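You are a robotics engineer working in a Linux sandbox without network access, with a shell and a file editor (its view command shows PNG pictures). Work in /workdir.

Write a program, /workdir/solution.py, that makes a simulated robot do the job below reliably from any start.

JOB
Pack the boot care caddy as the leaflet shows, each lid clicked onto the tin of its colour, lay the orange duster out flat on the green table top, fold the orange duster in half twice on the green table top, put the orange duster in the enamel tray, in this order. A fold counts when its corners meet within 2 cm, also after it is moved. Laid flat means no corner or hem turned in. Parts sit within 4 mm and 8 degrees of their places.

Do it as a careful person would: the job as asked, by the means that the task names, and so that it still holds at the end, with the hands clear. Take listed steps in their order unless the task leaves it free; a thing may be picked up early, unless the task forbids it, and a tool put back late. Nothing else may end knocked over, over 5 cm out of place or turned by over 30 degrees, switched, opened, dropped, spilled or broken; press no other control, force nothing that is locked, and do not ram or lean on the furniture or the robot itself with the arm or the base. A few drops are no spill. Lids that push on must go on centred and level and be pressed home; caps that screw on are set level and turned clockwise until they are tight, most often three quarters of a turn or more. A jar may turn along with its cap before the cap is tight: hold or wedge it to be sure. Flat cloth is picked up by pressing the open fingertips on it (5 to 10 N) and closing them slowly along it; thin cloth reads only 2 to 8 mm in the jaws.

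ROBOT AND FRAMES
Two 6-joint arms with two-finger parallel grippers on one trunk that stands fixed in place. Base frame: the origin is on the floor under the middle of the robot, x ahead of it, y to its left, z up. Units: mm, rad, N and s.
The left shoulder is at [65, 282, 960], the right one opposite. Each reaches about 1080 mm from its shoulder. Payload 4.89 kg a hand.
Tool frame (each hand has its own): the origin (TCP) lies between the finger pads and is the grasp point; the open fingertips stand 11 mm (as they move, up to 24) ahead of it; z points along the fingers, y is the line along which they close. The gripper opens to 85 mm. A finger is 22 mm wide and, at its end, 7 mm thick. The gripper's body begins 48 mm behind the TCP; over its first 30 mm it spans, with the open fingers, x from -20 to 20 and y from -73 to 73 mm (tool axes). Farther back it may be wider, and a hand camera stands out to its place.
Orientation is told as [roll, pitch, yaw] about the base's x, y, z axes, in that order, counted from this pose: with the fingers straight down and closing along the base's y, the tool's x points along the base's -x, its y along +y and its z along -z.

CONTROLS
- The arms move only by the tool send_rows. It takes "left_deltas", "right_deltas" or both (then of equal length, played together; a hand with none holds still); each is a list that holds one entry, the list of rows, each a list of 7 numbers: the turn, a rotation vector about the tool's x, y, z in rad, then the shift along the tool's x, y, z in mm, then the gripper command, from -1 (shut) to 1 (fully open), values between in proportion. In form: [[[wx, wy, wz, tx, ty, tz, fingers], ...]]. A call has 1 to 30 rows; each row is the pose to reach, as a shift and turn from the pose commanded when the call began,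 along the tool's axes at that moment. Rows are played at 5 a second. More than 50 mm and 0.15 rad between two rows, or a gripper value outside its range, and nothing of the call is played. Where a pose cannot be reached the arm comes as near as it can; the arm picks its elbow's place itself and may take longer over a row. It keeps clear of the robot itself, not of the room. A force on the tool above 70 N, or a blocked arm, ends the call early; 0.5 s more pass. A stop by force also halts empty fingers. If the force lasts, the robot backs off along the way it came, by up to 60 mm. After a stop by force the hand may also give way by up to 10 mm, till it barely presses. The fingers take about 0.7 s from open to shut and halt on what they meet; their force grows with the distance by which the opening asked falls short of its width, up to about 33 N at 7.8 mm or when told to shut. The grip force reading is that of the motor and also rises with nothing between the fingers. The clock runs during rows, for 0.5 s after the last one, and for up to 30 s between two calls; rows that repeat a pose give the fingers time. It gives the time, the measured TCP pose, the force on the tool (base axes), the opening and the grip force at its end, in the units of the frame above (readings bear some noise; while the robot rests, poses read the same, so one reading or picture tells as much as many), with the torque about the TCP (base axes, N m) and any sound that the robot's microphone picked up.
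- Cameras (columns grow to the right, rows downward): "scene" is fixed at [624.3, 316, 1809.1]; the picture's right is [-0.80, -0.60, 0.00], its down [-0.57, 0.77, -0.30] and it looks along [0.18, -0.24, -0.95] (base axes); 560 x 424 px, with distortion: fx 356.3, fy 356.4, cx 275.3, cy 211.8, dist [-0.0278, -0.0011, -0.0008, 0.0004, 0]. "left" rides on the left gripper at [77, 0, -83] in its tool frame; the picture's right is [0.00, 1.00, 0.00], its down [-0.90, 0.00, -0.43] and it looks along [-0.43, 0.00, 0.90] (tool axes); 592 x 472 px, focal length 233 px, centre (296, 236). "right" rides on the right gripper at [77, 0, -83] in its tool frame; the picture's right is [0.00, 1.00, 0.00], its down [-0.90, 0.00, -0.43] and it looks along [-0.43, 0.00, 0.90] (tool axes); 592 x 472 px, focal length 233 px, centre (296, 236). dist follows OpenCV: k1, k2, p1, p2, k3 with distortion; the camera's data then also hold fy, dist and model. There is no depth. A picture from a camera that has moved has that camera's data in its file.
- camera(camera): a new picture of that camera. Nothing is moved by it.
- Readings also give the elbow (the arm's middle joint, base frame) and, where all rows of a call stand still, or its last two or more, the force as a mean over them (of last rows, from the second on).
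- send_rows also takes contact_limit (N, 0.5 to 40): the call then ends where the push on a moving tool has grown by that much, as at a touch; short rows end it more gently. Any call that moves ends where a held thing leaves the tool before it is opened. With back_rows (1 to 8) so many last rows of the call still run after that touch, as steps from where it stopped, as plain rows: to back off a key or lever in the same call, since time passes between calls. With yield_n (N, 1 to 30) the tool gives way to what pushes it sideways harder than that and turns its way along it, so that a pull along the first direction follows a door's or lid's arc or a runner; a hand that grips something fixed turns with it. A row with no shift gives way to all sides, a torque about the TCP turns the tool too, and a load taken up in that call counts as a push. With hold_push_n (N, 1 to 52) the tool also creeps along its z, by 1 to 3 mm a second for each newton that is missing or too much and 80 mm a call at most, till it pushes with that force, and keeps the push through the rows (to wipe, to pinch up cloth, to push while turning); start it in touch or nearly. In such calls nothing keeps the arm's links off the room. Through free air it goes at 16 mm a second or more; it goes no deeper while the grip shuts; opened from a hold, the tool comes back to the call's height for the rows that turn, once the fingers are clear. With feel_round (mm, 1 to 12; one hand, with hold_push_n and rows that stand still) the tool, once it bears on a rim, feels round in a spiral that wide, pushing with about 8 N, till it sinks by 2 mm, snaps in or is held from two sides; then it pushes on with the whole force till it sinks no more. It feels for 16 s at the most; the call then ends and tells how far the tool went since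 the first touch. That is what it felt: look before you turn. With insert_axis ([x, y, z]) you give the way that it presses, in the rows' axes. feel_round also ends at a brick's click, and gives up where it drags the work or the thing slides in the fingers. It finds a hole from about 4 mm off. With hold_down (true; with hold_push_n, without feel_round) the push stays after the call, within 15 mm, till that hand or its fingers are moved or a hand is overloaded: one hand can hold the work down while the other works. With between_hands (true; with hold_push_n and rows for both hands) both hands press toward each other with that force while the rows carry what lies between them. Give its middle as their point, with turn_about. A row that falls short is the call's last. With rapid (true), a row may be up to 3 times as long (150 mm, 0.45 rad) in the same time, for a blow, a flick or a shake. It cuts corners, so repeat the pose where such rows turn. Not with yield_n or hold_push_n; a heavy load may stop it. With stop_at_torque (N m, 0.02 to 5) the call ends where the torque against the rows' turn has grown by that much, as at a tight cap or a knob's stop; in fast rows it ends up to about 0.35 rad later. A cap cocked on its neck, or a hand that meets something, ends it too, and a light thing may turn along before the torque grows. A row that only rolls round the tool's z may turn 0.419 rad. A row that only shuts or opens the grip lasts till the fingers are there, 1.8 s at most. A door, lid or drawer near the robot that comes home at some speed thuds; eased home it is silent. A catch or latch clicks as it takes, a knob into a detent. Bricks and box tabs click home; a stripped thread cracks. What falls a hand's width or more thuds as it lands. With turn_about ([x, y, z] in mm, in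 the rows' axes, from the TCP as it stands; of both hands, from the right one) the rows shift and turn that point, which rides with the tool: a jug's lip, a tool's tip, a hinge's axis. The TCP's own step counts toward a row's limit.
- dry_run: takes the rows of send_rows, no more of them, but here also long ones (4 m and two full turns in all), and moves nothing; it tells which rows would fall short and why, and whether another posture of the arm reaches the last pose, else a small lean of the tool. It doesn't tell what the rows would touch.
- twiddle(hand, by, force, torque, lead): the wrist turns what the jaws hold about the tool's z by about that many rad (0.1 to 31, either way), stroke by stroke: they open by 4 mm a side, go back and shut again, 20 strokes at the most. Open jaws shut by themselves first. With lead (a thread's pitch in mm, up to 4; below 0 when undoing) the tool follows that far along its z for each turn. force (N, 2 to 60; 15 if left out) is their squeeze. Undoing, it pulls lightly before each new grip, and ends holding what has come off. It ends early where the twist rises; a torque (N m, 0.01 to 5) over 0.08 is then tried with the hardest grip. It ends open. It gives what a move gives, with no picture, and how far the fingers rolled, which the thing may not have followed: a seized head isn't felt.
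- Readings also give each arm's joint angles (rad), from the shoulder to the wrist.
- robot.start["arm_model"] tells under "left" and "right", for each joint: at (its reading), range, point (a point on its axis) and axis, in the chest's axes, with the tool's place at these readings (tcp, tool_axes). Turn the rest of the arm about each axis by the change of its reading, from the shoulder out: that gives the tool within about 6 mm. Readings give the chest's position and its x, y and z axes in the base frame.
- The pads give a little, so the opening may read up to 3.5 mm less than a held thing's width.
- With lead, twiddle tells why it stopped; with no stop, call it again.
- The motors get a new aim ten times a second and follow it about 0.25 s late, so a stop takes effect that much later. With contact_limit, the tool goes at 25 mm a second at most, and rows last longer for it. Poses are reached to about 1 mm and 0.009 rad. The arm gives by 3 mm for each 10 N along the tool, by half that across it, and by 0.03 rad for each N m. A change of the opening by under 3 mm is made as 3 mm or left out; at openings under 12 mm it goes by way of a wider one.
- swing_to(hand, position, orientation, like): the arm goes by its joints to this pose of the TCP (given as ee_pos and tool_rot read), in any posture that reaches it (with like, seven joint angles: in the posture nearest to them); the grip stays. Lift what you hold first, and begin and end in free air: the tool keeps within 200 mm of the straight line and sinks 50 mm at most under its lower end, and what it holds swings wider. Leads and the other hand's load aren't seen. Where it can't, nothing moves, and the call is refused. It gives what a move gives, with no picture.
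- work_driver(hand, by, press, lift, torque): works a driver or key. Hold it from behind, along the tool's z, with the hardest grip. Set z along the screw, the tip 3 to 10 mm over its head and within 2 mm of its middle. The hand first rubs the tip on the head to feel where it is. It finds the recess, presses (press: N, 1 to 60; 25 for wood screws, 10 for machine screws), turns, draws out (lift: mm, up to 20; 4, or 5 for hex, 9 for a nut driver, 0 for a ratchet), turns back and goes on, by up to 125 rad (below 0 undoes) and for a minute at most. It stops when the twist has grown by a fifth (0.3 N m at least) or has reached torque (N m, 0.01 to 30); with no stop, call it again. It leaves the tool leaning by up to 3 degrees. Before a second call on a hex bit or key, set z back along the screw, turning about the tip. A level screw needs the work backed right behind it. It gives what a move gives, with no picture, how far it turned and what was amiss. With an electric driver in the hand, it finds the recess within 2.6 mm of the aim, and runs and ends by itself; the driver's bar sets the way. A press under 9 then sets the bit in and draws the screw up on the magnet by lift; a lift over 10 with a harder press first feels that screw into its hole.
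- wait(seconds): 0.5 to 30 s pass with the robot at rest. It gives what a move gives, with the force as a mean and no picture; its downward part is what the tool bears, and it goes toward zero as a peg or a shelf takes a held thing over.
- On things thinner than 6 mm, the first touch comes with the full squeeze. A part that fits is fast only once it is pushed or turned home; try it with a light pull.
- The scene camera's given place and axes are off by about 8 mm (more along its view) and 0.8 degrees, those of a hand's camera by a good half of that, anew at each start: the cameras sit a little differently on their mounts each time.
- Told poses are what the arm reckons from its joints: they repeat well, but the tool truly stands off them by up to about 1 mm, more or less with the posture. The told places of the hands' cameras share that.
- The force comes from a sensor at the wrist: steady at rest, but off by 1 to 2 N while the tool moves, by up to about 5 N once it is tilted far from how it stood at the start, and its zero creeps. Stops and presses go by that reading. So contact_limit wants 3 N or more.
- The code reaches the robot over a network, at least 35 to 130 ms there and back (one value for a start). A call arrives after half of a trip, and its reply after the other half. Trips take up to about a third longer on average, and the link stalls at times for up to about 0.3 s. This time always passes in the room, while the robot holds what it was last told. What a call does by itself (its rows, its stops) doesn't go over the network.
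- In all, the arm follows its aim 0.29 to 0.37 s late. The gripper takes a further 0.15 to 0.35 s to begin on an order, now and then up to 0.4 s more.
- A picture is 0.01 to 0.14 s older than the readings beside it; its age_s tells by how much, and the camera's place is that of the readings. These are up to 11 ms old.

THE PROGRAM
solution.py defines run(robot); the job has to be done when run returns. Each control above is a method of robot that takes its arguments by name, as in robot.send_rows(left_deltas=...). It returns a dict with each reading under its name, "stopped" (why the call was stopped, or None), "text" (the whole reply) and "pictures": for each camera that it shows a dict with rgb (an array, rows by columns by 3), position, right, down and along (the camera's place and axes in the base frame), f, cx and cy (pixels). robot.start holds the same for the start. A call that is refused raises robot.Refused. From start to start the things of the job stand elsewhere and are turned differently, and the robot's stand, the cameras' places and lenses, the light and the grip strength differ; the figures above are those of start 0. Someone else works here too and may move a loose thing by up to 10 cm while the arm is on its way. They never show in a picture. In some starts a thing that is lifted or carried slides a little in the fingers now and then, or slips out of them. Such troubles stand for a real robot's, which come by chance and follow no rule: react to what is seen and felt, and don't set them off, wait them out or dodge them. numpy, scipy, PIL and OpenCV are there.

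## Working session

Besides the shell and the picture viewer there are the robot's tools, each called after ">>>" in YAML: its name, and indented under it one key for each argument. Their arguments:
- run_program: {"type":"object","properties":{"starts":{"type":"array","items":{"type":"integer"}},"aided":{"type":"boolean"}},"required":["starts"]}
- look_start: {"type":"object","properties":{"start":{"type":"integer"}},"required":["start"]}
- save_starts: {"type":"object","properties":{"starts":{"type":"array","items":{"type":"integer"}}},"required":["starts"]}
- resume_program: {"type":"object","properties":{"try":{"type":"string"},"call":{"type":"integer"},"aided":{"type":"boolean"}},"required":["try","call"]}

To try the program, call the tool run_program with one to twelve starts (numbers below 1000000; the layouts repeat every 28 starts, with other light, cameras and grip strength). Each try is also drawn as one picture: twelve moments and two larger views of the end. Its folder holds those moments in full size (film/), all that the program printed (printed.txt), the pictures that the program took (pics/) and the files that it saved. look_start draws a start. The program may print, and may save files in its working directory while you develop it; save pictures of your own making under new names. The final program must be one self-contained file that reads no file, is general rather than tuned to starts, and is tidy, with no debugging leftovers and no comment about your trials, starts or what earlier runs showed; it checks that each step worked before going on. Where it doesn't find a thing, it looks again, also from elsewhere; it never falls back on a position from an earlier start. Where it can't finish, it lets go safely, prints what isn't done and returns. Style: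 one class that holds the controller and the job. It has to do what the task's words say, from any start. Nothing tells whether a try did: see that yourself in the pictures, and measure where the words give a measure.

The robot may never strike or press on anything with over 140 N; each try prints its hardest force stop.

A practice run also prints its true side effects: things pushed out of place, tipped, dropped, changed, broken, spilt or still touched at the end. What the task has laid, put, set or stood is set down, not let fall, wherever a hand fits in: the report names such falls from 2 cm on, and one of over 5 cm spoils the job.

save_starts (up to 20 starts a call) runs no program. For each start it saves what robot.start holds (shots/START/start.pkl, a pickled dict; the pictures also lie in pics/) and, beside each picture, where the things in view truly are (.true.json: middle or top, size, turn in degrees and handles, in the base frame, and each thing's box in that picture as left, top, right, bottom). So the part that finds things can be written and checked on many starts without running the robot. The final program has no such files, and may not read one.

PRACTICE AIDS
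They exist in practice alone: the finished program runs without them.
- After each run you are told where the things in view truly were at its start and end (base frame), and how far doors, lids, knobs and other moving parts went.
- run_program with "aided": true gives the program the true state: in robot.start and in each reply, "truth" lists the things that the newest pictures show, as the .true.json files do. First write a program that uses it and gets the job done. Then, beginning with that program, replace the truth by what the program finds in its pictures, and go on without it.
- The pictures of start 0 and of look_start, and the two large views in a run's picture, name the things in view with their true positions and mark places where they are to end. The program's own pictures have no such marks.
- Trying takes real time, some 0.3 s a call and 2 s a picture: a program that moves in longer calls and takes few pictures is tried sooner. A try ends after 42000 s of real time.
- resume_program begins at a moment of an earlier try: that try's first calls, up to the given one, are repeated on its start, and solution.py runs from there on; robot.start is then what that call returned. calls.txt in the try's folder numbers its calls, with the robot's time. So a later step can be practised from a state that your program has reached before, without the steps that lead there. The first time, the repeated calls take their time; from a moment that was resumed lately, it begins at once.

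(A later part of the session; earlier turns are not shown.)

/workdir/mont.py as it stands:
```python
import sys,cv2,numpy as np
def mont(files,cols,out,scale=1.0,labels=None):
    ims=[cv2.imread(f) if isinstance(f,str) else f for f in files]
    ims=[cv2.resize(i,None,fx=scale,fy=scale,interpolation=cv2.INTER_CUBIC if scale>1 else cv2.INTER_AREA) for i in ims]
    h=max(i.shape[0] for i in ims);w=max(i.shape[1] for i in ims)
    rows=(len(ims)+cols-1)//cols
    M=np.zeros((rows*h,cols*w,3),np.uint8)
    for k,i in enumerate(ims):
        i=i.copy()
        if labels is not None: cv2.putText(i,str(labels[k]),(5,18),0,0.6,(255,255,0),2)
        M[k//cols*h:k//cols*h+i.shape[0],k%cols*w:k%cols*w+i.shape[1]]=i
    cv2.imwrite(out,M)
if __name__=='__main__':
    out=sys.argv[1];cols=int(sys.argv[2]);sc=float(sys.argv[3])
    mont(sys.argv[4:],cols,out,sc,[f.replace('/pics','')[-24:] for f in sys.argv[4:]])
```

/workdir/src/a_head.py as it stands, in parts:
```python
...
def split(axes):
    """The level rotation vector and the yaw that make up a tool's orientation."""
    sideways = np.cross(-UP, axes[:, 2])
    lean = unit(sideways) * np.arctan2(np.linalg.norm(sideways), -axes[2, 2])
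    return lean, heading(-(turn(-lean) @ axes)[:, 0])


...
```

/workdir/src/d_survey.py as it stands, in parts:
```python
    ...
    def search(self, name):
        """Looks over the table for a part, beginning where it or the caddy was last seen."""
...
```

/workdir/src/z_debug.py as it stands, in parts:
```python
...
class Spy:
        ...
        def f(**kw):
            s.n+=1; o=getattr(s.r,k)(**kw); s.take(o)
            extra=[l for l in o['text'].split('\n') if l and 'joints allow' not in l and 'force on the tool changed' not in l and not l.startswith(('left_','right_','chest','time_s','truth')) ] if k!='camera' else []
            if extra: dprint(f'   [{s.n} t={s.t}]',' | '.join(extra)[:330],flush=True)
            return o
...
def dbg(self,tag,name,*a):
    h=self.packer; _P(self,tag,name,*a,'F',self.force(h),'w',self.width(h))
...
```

```bash
cd /workdir && cat > dev/sum.sh <<'EOF'
#!/bin/bash
# sum.sh RUN : compact story of the cloth stage
python3 - "$@" <<'P'
import sys,re,glob
for d in sorted(x for a in sys.argv[1:] for x in glob.glob(f'/workdir/runs/{a}*')):
    out=[]
    for l in open(d+'/dbg.txt'):
        n=(re.findall(r'\d+',l) or [''])[0]; w='/'.join(re.findall(r' w ([-\d.]+) \|',l))
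        if 'ROUND' in l:
            m=re.search(r'done (\d) open (\S+) top (\S+) pairs \[(.*)\]',l); p=[int(float(x)) for x in m[4].split()]
            s=f'[{n}:D{m[1]} {m[2]}'+({'1':f' min{p[0]} top{m[3][:-2]}','2':f' {p[:2]}','3':f' max{p[-1]}','4':f' max{p[-1]}'}.get(m[1],''))+']'
        elif 'TROUBLE' in l: s='!'+' '.join(l.split('TROUBLE ')[1].split(' [')[0].split()[1:-1][-4:])+'<'+','.join(re.findall(r"'(\w+)'",l.split(' [')[-1])[-4:])+'>'
        elif 'SMOOTH' in l: m=re.search(r'SMOOTH (\w+) (\S+) swing (\S+)',l); s=f'{m[1]}({m[3]})'
        elif ' pinched ' in l: s='p'+w
        elif ' clasped ' in l: s='c'+w
        elif ' taut ' in l: s='SPREAD'
        elif 'dodge' in l: s='dodge'
        elif 'left the tool' in l: s=f'slip@{n}'
        elif 'passed its limit' in l or 'blocked' in l: s=f'FORCE@{n}'
        else: continue
        if out and out[-1][0]==s: out[-1][1]+=1
        else: out.append([s,1])
    print(d.split('/')[-1],' '.join(s+(f'x{k}' if k>1 else '') for s,k in out),'\n')
P
EOF
chmod +x dev/sum.sh; dev/sum.sh 068 | cut -c1-1500
```

```text
068_start224 slip@29 

068_start225 slip@152 [182:D0 0.27] p0.0/3.4 p2.3/3.4 p1.9/1.5 SPREAD [229:D0 0.96] wipe(4) [240:D1 0.98 min286 top13] c0.0/1.9 !corners were not caught<finish_duster,fold_first,fold,clasp> [264:D1 0.99 min288 top14] c0.0/7.2 !corners were not caught<finish_duster,fold_first,fold,clasp> [288:D1 0.94 min281 top13] c1.5/2.3 [313:D2 0.52 [24, 24]] [323:D2 0.53 [24, 25]] c7.2/2.7 [356:D3 0.28 max32] c3.4 !corners were not caught<finish_duster,stow,clasp> [387:D3 0.27 max36] c3.0 !corners were not caught<finish_duster,stow,clasp> [407:D3 0.27 max37] c2.7 !corners were not caught<finish_duster,stow,clasp> [427:D3 0.26 max36] c2.7 !corners were not caught<finish_duster,stow,clasp> [447:D3 0.26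 max39] c2.3 !corners were not caught<finish_duster,stow,clasp> [478:D3 0.26 max38] c2.7 !corners were not caught<finish_duster,stow,clasp> [498:D3 0.26 max37] c3.0 !corners were not caught<finish_duster,stow,clasp> [529:D3 0.24 max37] c2.3 !corners were not caught<finish_duster,stow,clasp> [560:D3 0.26 max37] c2.3 !corners were not caught<finish_duster,stow,clasp> [580:D3 0.26 max36] c2.3 !corners were not caught<finish_duster,stow,clasp> [611:D3 0.24 max37] c4.2 [646:D0 0.25] 

068_start226 slip@139 

068_start228 slip@139 [178:D0 0.27] p0.0/6.9 p3.6/3.3 p3.3/0.0 p3.3/2.7 p3.9/2.7 p2.7/2.4 SPREAD [261:D0 0.46] p2.1/40.8 p2.1/2.7 p0.0/2.7 p3.9/2.7 p2.4/0.0 p2.4/3.6 p3.6/2.4 SPREAD [344:D0 0.48] p2.7/40.5 p2.7/2.4 p2.4/2.4 SPREAD [385:D0 0.78] comb(2) [407:D0 0.48] p2.4 p2.7/2.4 p6.0/2.4 p5.1/2.1 p3.9/2.1 p3.3/0.0 p3.3/2.4 SPREAD [497:D0 0.34] p6.3 p3.3/3.6 p2.4/6.0 p2.7/4.8 dodgex2 p2.1/2.4 !arms would meet<hang,carry,sweep,play> dodgex2 [564:D0 0.21] 

068_start229 [172:D0 0.26] p0.0/5.3 p2.0/5.0 p2.0/2.3 SPREAD [218:D0 0.69] comb(4) slip@237 [240:D0 0.87] comb(7) slip@259 [262:D0 0.75] wipe(-151) wipe(-73) wipe(0) [292:D0 0.84] wipe(-85) wipe(-6) [312:D0 0.88] wipe(-86) wipe(-7) [333:D0 0.94] wipe(84) wipe(4) [354:D1 0.99 min292 top9] c1.7/1.7 [387:D2 0.52 [5, 10]] [397:D2 0.51 [5, 9]] c2.3/2.3 [430:D3 0.26 max9] c4.0 [466:D4 0.26 max27] 

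068_start231 slip@15 slip@118 

068_start235 [181:D0 0.25] p0.0/4.4 p2.8/4.0 !arms would meet<pinch_trailing,give_way,sweep,play> [215:D0 0.34] p3.2/40.4 p3.2/2.4 p0.8/2.4 p2.4/2.4 SPREAD [263:D0 0.51] p10.0/40.4 p9.6/2.4 [296:D0 0.82] comb(58) comb(-1) [319:D0 0.9] wipe(-1) [330:D0 0.98] wipe(-92) wipe(0) [351:D0 0.99] wipe(-179) wipe(-83) wipe(2) [382:D1 0.99 min286 top9] c1.6/1.6 [415:D2 0.51 [11, 26]] [425:D2 0.52 [10, 26]] c10.4/2.4 [468:D0 0.27] p6.4/14.4 p5.6/1.6 p2.4/1.2 !not in the fingers<flatten,spread,carry,check_grip> [512:D0 0.15] p6.8/40.4 p4.8/2.4 p2.4/2.4 SPREAD [553:D0 0.25] 

068_start240 [165:D0 0.25] p8.7/0.0 p5.7/4.5 p6.3/4.5 p4.8/2.7 p0.3/2.7 p2.4/2.7 SPREAD [248:D0 0.52] p2.4/40.5 p2.4/2.4x2 SPREAD [288:D0 0.49] p9.6/40.5 p7.5/2.4 p2.7/2.4 SPREAD [328:D0 0.86] comb(-3) [348:D0 0.91] wipe(90) wipe(2) [379:D0 0.97] wipe(-88) wipe(-1) [410:D0 0.99] wipe(-92) wipe(-2) [443:D0 1.0] wipe(-90) wipe(0) [474:D1 1.0 min289 top8] FORCE@479 c2.1/10.8 !not to be seen<finish_duster,see_duster>x31 

068_start243 [163:D0 0.27] p6.4 p4.8/3.2 p4.3/2.8 p3.6/2.8 p2.4/4.8 p0.8/4.3 p4.3/4.3 SPREAD [254:D0 0.77] wipe(4) [266:D0 0.94] wipe(-93) wipe(0) [293:D0 0.97] wipe(-89) wipe(-2) [316:D0 0.98] wipe(-90) wipe(-2) [341:D0 1.0] wipe(-90) wipe(-2) [366:D0 0.97] comb(0) [389:D0 0.97] comb(89) comb(1) [431:D0 0.97] comb(2) [456:D1 0.97 min287 top10] c2.0/10.8 !not to be seen<finish_duster,see_duster>x30 

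068_start247 [176:D0 0.28] p0.0/2.9 p2.3/2.9x2 [227:D0 0.73] comb(27) comb(11) [261:D0 0.8] wipe(180) wipe(84) wipe(1) [294:D1 0.99 min291 top8] c2.1/1.6 [327:D2 0.51 [5, 13]] [337:D2 0.51 [5, 12]] c2.3/3.1 [370:D3 0.27 max15] c4.7 [406:D4 0.27 max13] 

068_start250 [171:D0 0.26] p6.5 !get at the duster<take_hem,pinch_trailing,pinch,touch_down> [189:D0 0.36] p0.0 !duster was not caught<finish_duster,flatten,take_hem,lift_heap> [199:D0 0.36] p5.1 !get at the duster<take_hem,pinch_trailing,pinch,touch_down> [216:D0 0.54] p2.1 p2.1/4.4 p4.4/4.4 p4.0/4.4 p1.5/4.0 p0.8/2.1 slip@290 !not in the fingers<spread,hang,carry,check_grip> !arms would meet<lay,carry,sweep,play>x36 

068_start251 [172:D0 0.29] p0.0/2.3 p2.0/2.3x2 SPREAD [219:D0 0.64] comb(-3) [241:D0 0.74] wipe(16) [251:D0 0.96] wipe(69) wipe(2) [272:D0 0.97] wipe(-91) wipe(-3) [293:D0 0.97] wipe(-89) wipe(-4) [314:D0 0.97] wipe(-89) wipe(-2) [335:D0 1.0] comb(2) slip@354 [359:D0 0.37] !arms would meet<pin,sweep,play,dodge> [364:D0 0.37] !arms would meet<pin,sweep,play,dodge> [369:D0 0.37] !arms would meet<pin,sweep,play,dodge> [374:D0 0.37] !arms would meet<pin,sweep,play,dodge> [379:D0 0.37] !arms would meet<pin,sweep,play,dodge> [384:D0 0.37] !arms would meet<pin,sweep,play,dodge> [389:D0 0.37] dodge !get at the duster<take_hem,lift_heap,pinch,touch_down> dodge [397:D0 0.37] !arms would meet<pin,sweep,play,dodge> [402:D0 0.37] !arms would meet<pin,sweep,play,dodge> [407:D0 0.37] !arms would meet<pin,sweep,play,dodge> [412:D0 0.37] !arms would meet<pin,sweep,play,dodge> [417:D0 0.37] !arms would meet<pin,sweep,play,dodge> [422:D0 0.37] !arms would meet<pin,sweep,play,dodge> [427:D0 0.37] !arms would meet<pin,sweep,play,dodge> [432:D0 0.37] !arms would meet<pin,sweep,play,dodge> [437:D0 0.37] !arms would meet<pin,sweep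,play,dodge> [442:D0 0.37] !arms would meet<pin,sweep,play,dodge> [447:D0 0.37] !arms would meet<pin,sweep,play,dodge> [452:D0 0.37] !arms would meet<pin,sweep,play,dodge> [457:D0 0.37] !arms would meet<pin,sweep,play,dodge> [462:D0 0.37] !arms would meet<pin,sweep,play,dodge> [467:D0 0.37] !arms would meet<pin,sweep,play,dodge> [472:D0 0.37] !arms would meet<pin,sweep,play
```

```bash
cd /workdir && cat > dev/seg.sh <<'EOF'
#!/bin/bash
# seg.sh RUN from to [hide] : log between calls, and list of pictures into /tmp/pics
cd /workdir
python3 - "$@" <<'P'
import sys,re,glob
r,a,b=sys.argv[1],int(sys.argv[2]),int(sys.argv[3]); hide='TRAY|stance|pressed|give way|detour'+('|'+sys.argv[4] if sys.argv[4:] else '')
for l in open(f'runs/{r}/dbg.txt'):
    n=int((re.findall(r'\d+',l) or [0])[0])
    if a<=n<=b and 't=' in l and not re.search(hide,l):
        l=re.sub(r' t=\S+ r=\d+|area \d+ centre \[[^]]*\] cut \w+| @ \d+$|array','',l.strip()); print(re.sub(' +',' ',l.replace(', ',','))[:200])
open('/tmp/pics','a').write(' '.join(f for f in sorted(glob.glob(f'runs/{r}/cloth_*.png')+glob.glob(f'runs/{r}/near_*.png'),key=lambda f:int(f.split('_')[-1][:-4])) if a<=int(f.split('_')[-1][:-4])<=b)+' ')
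P
EOF
chmod +x dev/seg.sh; rm -f /tmp/pics; dev/seg.sh 068_start243 456 486; dev/seg.sh 068_start240 474 505; python3 mont.py v/a.png 4 0.8 $(cat /tmp/pics)
```

```text
456 CLOTH open 0.97 top 750.0 [[897,248,741],[889,-43,741],[602,-28,741],[607,260,744]]
456 frame -1.8 297 302 area 95.5 fill 0.956 blunt [2.2 3.8 4.2 1.2] [96. 99. 88. 98.] 349
456 ROUND done 1 open 0.97 top 10.0 pairs [287. 288. 290. 291. 404. 414.]
456 present 297.0 [-35. -5.6] 1.5000000000000084
462 glided left tip [627.8 216.7 739.8] F [ 2.9 0.7 10.4] w 0.0 | right tip [625.8 -7.4 740.7] F [3.4 0. 9.9] w 0.0 |
466 CLOTH open 0.99 top 747.0 [[867,247,741],[865,-41,741],[575,-36,732],[569,250,741]]
468 CLOTH open 0.99 top 747.0 [[867,247,741],[865,-41,741],[575,-36,732],[569,250,741]]
470 CLOTH open 0.99 top 747.0 [[867,247,741],[865,-41,741],[575,-36,732],[569,250,741]]
470 present 297.0 [-6.8 -1.7] 0.0
476 glided left tip [626.4 214.6 739.9] F [2.2 1. 8. ] w 0.0 | right tip [626.2 -5.3 740.7] F [ 1.8 -0.3 9. ] w 0.0 |
480 CLOTH open 0.97 top 747.0 [[862,247,741],[860,-42,741],[572,-37,728],[567,248,731]]
482 CLOTH open 0.97 top 747.0 [[862,247,741],[860,-42,741],[572,-37,728],[567,248,731]]
484 CLOTH open 0.97 top 747.0 [[862,247,741],[860,-42,741],[572,-37,728],[567,248,731]]
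484 present 297.0 [-3.5 -0.4] 0.49999999999999434
484 clasp {'left': ([586.7,237.7]),'right': ([584.4,-24.4])} {'left': 1.0499999999999998,'right': 1.25}
474 CLOTH open 1.0 top 748.0 [[661,394,745],[655,103,741],[366,101,742],[368,393,741]]
474 frame 90.1 301 300 area 96.7 fill 0.963 blunt [2.6 5.6 0.8 3.2] [ 90. 100. 93. 93.] 468
474 ROUND done 1 open 1.0 top 8.0 pairs [289. 291. 292. 293. 408. 416.]
474 present 297.2713828859952 [ -1.1 -32.9] 0.0
[479 t=960.3] stops so far: 1,the hardest at 91 N | stopped in row 4 (left hand): the force on the tool passed its limit at 91 N (the readings are from after the stop); the commanded pose is now the m
[480 t=961.8] stops so far: 1,the hardest at 91 N
480 glided left tip [402.2 126.2 740.7] F [-0.3 3.6 10.8] w 0.0 | right tip [623.9 126.9 740.3] F [0.5 1.4 8.8] w 0.0 |
[481 t=963.5] stops so far: 1,the hardest at 91 N
[482 t=967.0] stops so far: 1,the hardest at 91 N
[483 t=969.0] stops so far: 1,the hardest at 91 N
484 CLOTH open 0.98 top 747.0 [[659,366,744],[650,85,727],[365,70,738],[367,363,741]]
[485 t=970.5] stops so far: 1,the hardest at 91 N
486 CLOTH open 0.98 top 747.0 [[659,366,744],[650,85,727],[365,70,738],[367,363,741]]
[487 t=971.9] stops so far: 1,the hardest at 91 N
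488 CLOTH open 0.98 top 747.0 [[659,366,744],[650,85,727],[365,70,738],[367,363,741]]
488 present 297.2713828859952 [-0.1 -3.1] 0.0
488 clasp {'left': ([380.3, 86.3]),'right': ([643.3, 88.5])} {'left': 1.25,'right': 1.25}
[489 t=978.6] stops so far: 1,the hardest at 91 N
[490 t=981.5] stops so far: 1,the hardest at 91 N
[491 t=984.5] stops so far: 1,the hardest at 91 N
493 CLOTH None open 0.99 top 754.0 [[659,366,744],[654,89,738],[365,71,745],[367,363,741]]
[494 t=987.4] stops so far: 1,the hardest at 91 N
[495 t=988.6] stops so far: 1,the hardest at 91 N
[496 t=989.7] stops so far: 1,the hardest at 91 N
[497 t=991.2] stops so far: 1,the hardest at 91 N
497 clasped left tip [380.4 86.6 741.8] F [-0.6 0.7 5. ] w 2.1 | right tip [643.5 88.4 742. ] F [ 0.8 -0.2 -1.7] w 10.8 |
[498 t=995.3] stops so far: 1,the hardest at 91 N
[499 t=999.9] stops so far: 1,the hardest at 91 N
[500 t=1002.9] stops so far: 1,the hardest at 91 N
501 CLOTH open 0.58 top 820.0 [[661,136,746],[648,233,801],[365,217,818],[372,137,754]]
502 CLOTH None open 0.58 top 820.0 [[661,136,746],[648,233,801],[365,217,818],[372,137,754]]
502 shifts [([14.9,70.1])]
[503 t=1006.2] stops so far: 1,the hardest at 91 N
505 CLOTH None open 0.53 top 763.0 [[663,134,741],[655,163,749],[372,143,762],[370,136,749]]
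```

View /workdir/v/a.png

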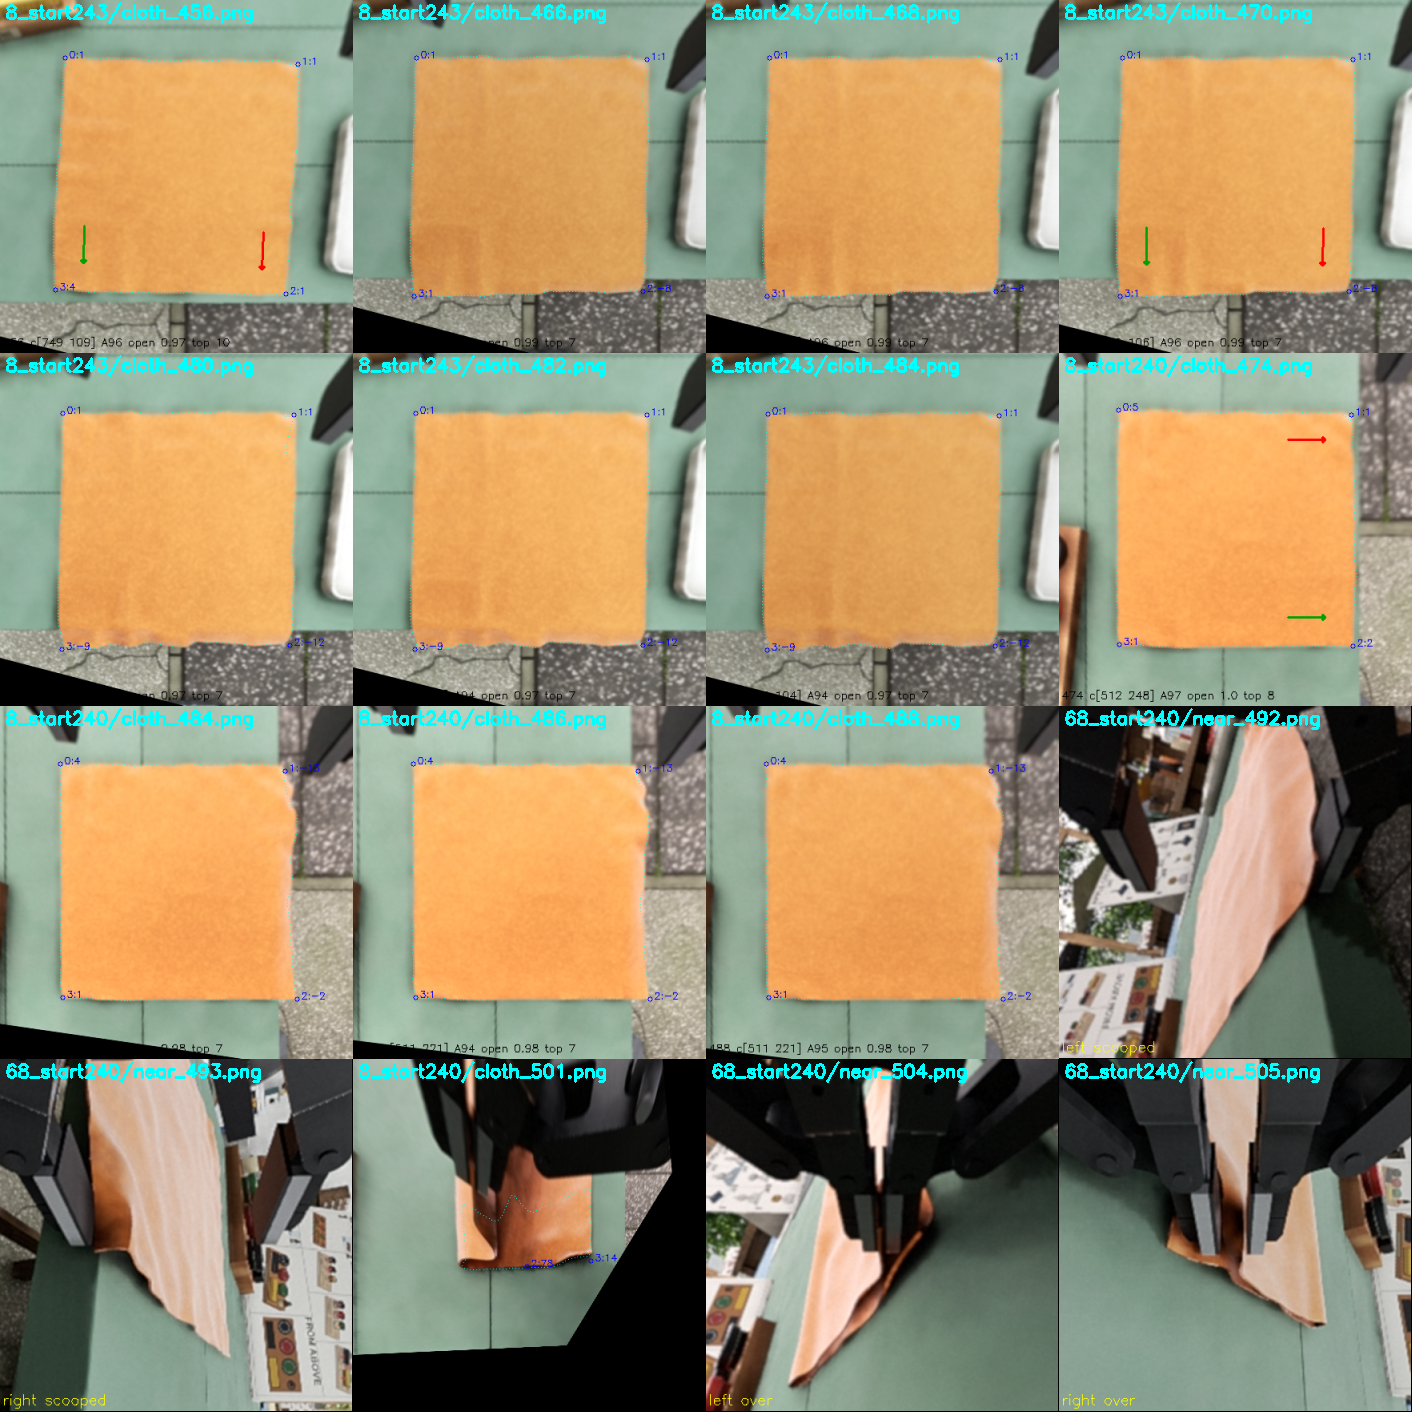

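```bash
cd /workdir && sed -i "s/hide='TRAY/hide='stops so far: \\\\d+, the hardest at \\\\d+ N\$|TRAY/" dev/seg.sh; sed -n '475,480p;505,511p' runs/068_start240/calls.txt | tr '\n' '|'; echo; dev/seg.sh 068_start240 506 512; rm -f /tmp/pics; dev/seg.sh 068_start251 335 359 ' side'; sed -n '336,356p' runs/068_start251/calls.txt | cut -d' ' -f1,2,5- | tr '\n' '|'; dev/seg.sh 068_start229 240 262 ' side'; dev/seg.sh 068_start243 341 341;  dev/seg.sh 068_start240 443 443 ' side'; dev/seg.sh 068_start235 351 351 ' side'; python3 mont.py v/a.png 4 0.65 $(cat /tmp/pics)
```

```text
475 950.1 s send_rows|476 954.5 s send_rows|477 957.1 s send_rows|478 958.5 s send_rows|479 960.3 s send_rows|480 961.8 s send_rows|505 1006.3 s camera|506 1007.9 s send_rows|507 1009.5 s send_rows|508 1011.0 s send_rows|509 1016.5 s send_rows|510 1018.6 s send_rows|511 1018.7 s camera|
511 CLOTH None open 0.38 top 37.0 [[458,-107,1],[560,-143,14],[470,-31,7],[442,92,18]]
335 CLOTH open 1.0 top 752.0 [[893,-211,742],[894,71,746],[601,87,741],[596,-207,741]]
335 frame -1.7 304 296 area 96.5 fill 0.967 blunt [2.7 2.9 1.3 1.1] [93. 89. 92. 92.] 373
335 ROUND done 0 open 1.0 top 12.0 pairs [282. 293. 294. 297. 408. 417.]
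335 SMOOTH comb 88 swing 2 [ 3. -4.8]
338 pinned
[354 t=743.9] stopped in row 5 (right hand): the held thing left the tool; the commanded pose is now the measured one
357 CLOTH open 0.37 top 789.0 [[682,-289,742],[769,-279,761],[715,-93,744],[684,-212,741]]
359 CLOTH open 0.37 top 789.0 [[682,-289,742],[769,-279,761],[715,-93,744],[684,-212,741]]
359 frame -39.7 207 240 area 37.8 fill 0.684 blunt [4.7 1.3 0.3 0.8 2.7] [ 98. 127. 127. 114. 99.] 243
359 ROUND done 0 open 0.37 top 49.0 pairs [ 77. 90. 110. 123. 194. 199.]
336 699.9|337 701.7|338 703.5|339 705.7|340 709.9|341 711.1|342 713.3|343 717.5|344 718.7|345 720.9|346 725.1|347 726.5|348 728.9|349 733.3|350 734.5|351 736.8|352 740.8|353 742.0|354 743.9|355 747.5|356 749.6|240 CLOTH open 0.87 top 761.0 [[656,198,746],[600,-73,749],[881,-120,741],[893,174,741]]
240 frame -6.7 285 297 area 84.1 fill 0.894 blunt [0.5 2.1 3.8 6.1] [102. 88. 88. 76.] 356
240 ROUND done 0 open 0.87 top 21.0 pairs [238. 277. 285. 294. 383. 390.]
240 SMOOTH comb 83 swing 7 [-7.7 -4.7]
243 pinned
[259 t=534.3] stopped in row 4 (right hand): the held thing left the tool; the commanded pose is now the measured one
262 CLOTH open 0.75 top 769.0 [[758,254,742],[624,4,744],[873,-130,741],[906,163,741]]
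262 frame -29.2 285 310 area 70.6 fill 0.719 blunt [2.3 2. 3.1 3.9 3. ] [ 88. 92. 73. 121. 89.] 398
262 ROUND done 0 open 0.75 top 29.0 pairs [174. 283. 284. 295. 324. 401.]
262 SMOOTH wipe -29 swing -151 [-66.7 -5.1]
341 CLOTH open 1.0 top 754.0 [[894,243,741],[893,-34,741],[599,-42,741],[596,249,744]]
341 frame 0.2 306 297 area 96.6 fill 0.956 blunt [1.9 4.2 4.2 0.5] [98. 99. 86. 98.] 344
341 ROUND done 0 open 1.0 top 14.0 pairs [277. 291. 294. 298. 410. 410.]
341 side 0 11.4 1.4 [10. 0. 1. 3. 0. 0. 0. 0. 8.]
341 side 90 18.1 0.8 [14. 11. 9. 8. 7. 6. 4. 5. 10.]
341 side -180 7.1 0.8 [5. 1. 0. 0. 0. 0. 0. 1. 6.]
341 side -90 18.7 0.6 [11. 6. 6. 6. 6. 7. 8. 10. 16.]
341 SMOOTH wipe -90 swing -90 [4.4 2.9]
443 CLOTH open 1.0 top 748.0 [[368,395,744],[642,378,741],[659,100,742],[369,101,741]]
443 frame 90.1 301 296 area 96.1 fill 0.97 blunt [2.3 2.9 2.5 4.5 1.5] [ 95. 90. 124. 122. 90.] 465
443 ROUND done 0 open 1.0 top 8.0 pairs [275. 279. 290. 294. 389. 414.]
443 SMOOTH wipe 0 swing -90 [-4.1 2.3]
351 CLOTH open 0.99 top 748.0 [[895,-136,741],[892,156,741],[599,158,743],[600,-129,741]]
351 frame -0.6 303 299 area 95.4 fill 0.947 blunt [0.7 3.6 0.9 2.2] [109. 88. 90. 93.] 378
351 ROUND done 0 open 0.99 top 8.0 pairs [287. 292. 293. 295. 408. 417.]
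351 SMOOTH wipe -1 swing -179 [ 1.4 -0.8]<stdin>:2: SyntaxWarning: invalid escape sequence '\d'
<stdin>:2: SyntaxWarning: invalid escape sequence '\d'
<stdin>:2: SyntaxWarning: invalid escape sequence '\d'
<stdin>:2: SyntaxWarning: invalid escape sequence '\d'
<stdin>:2: SyntaxWarning: invalid escape sequence '\d'
<stdin>:2: SyntaxWarning: invalid escape sequence '\d'
```

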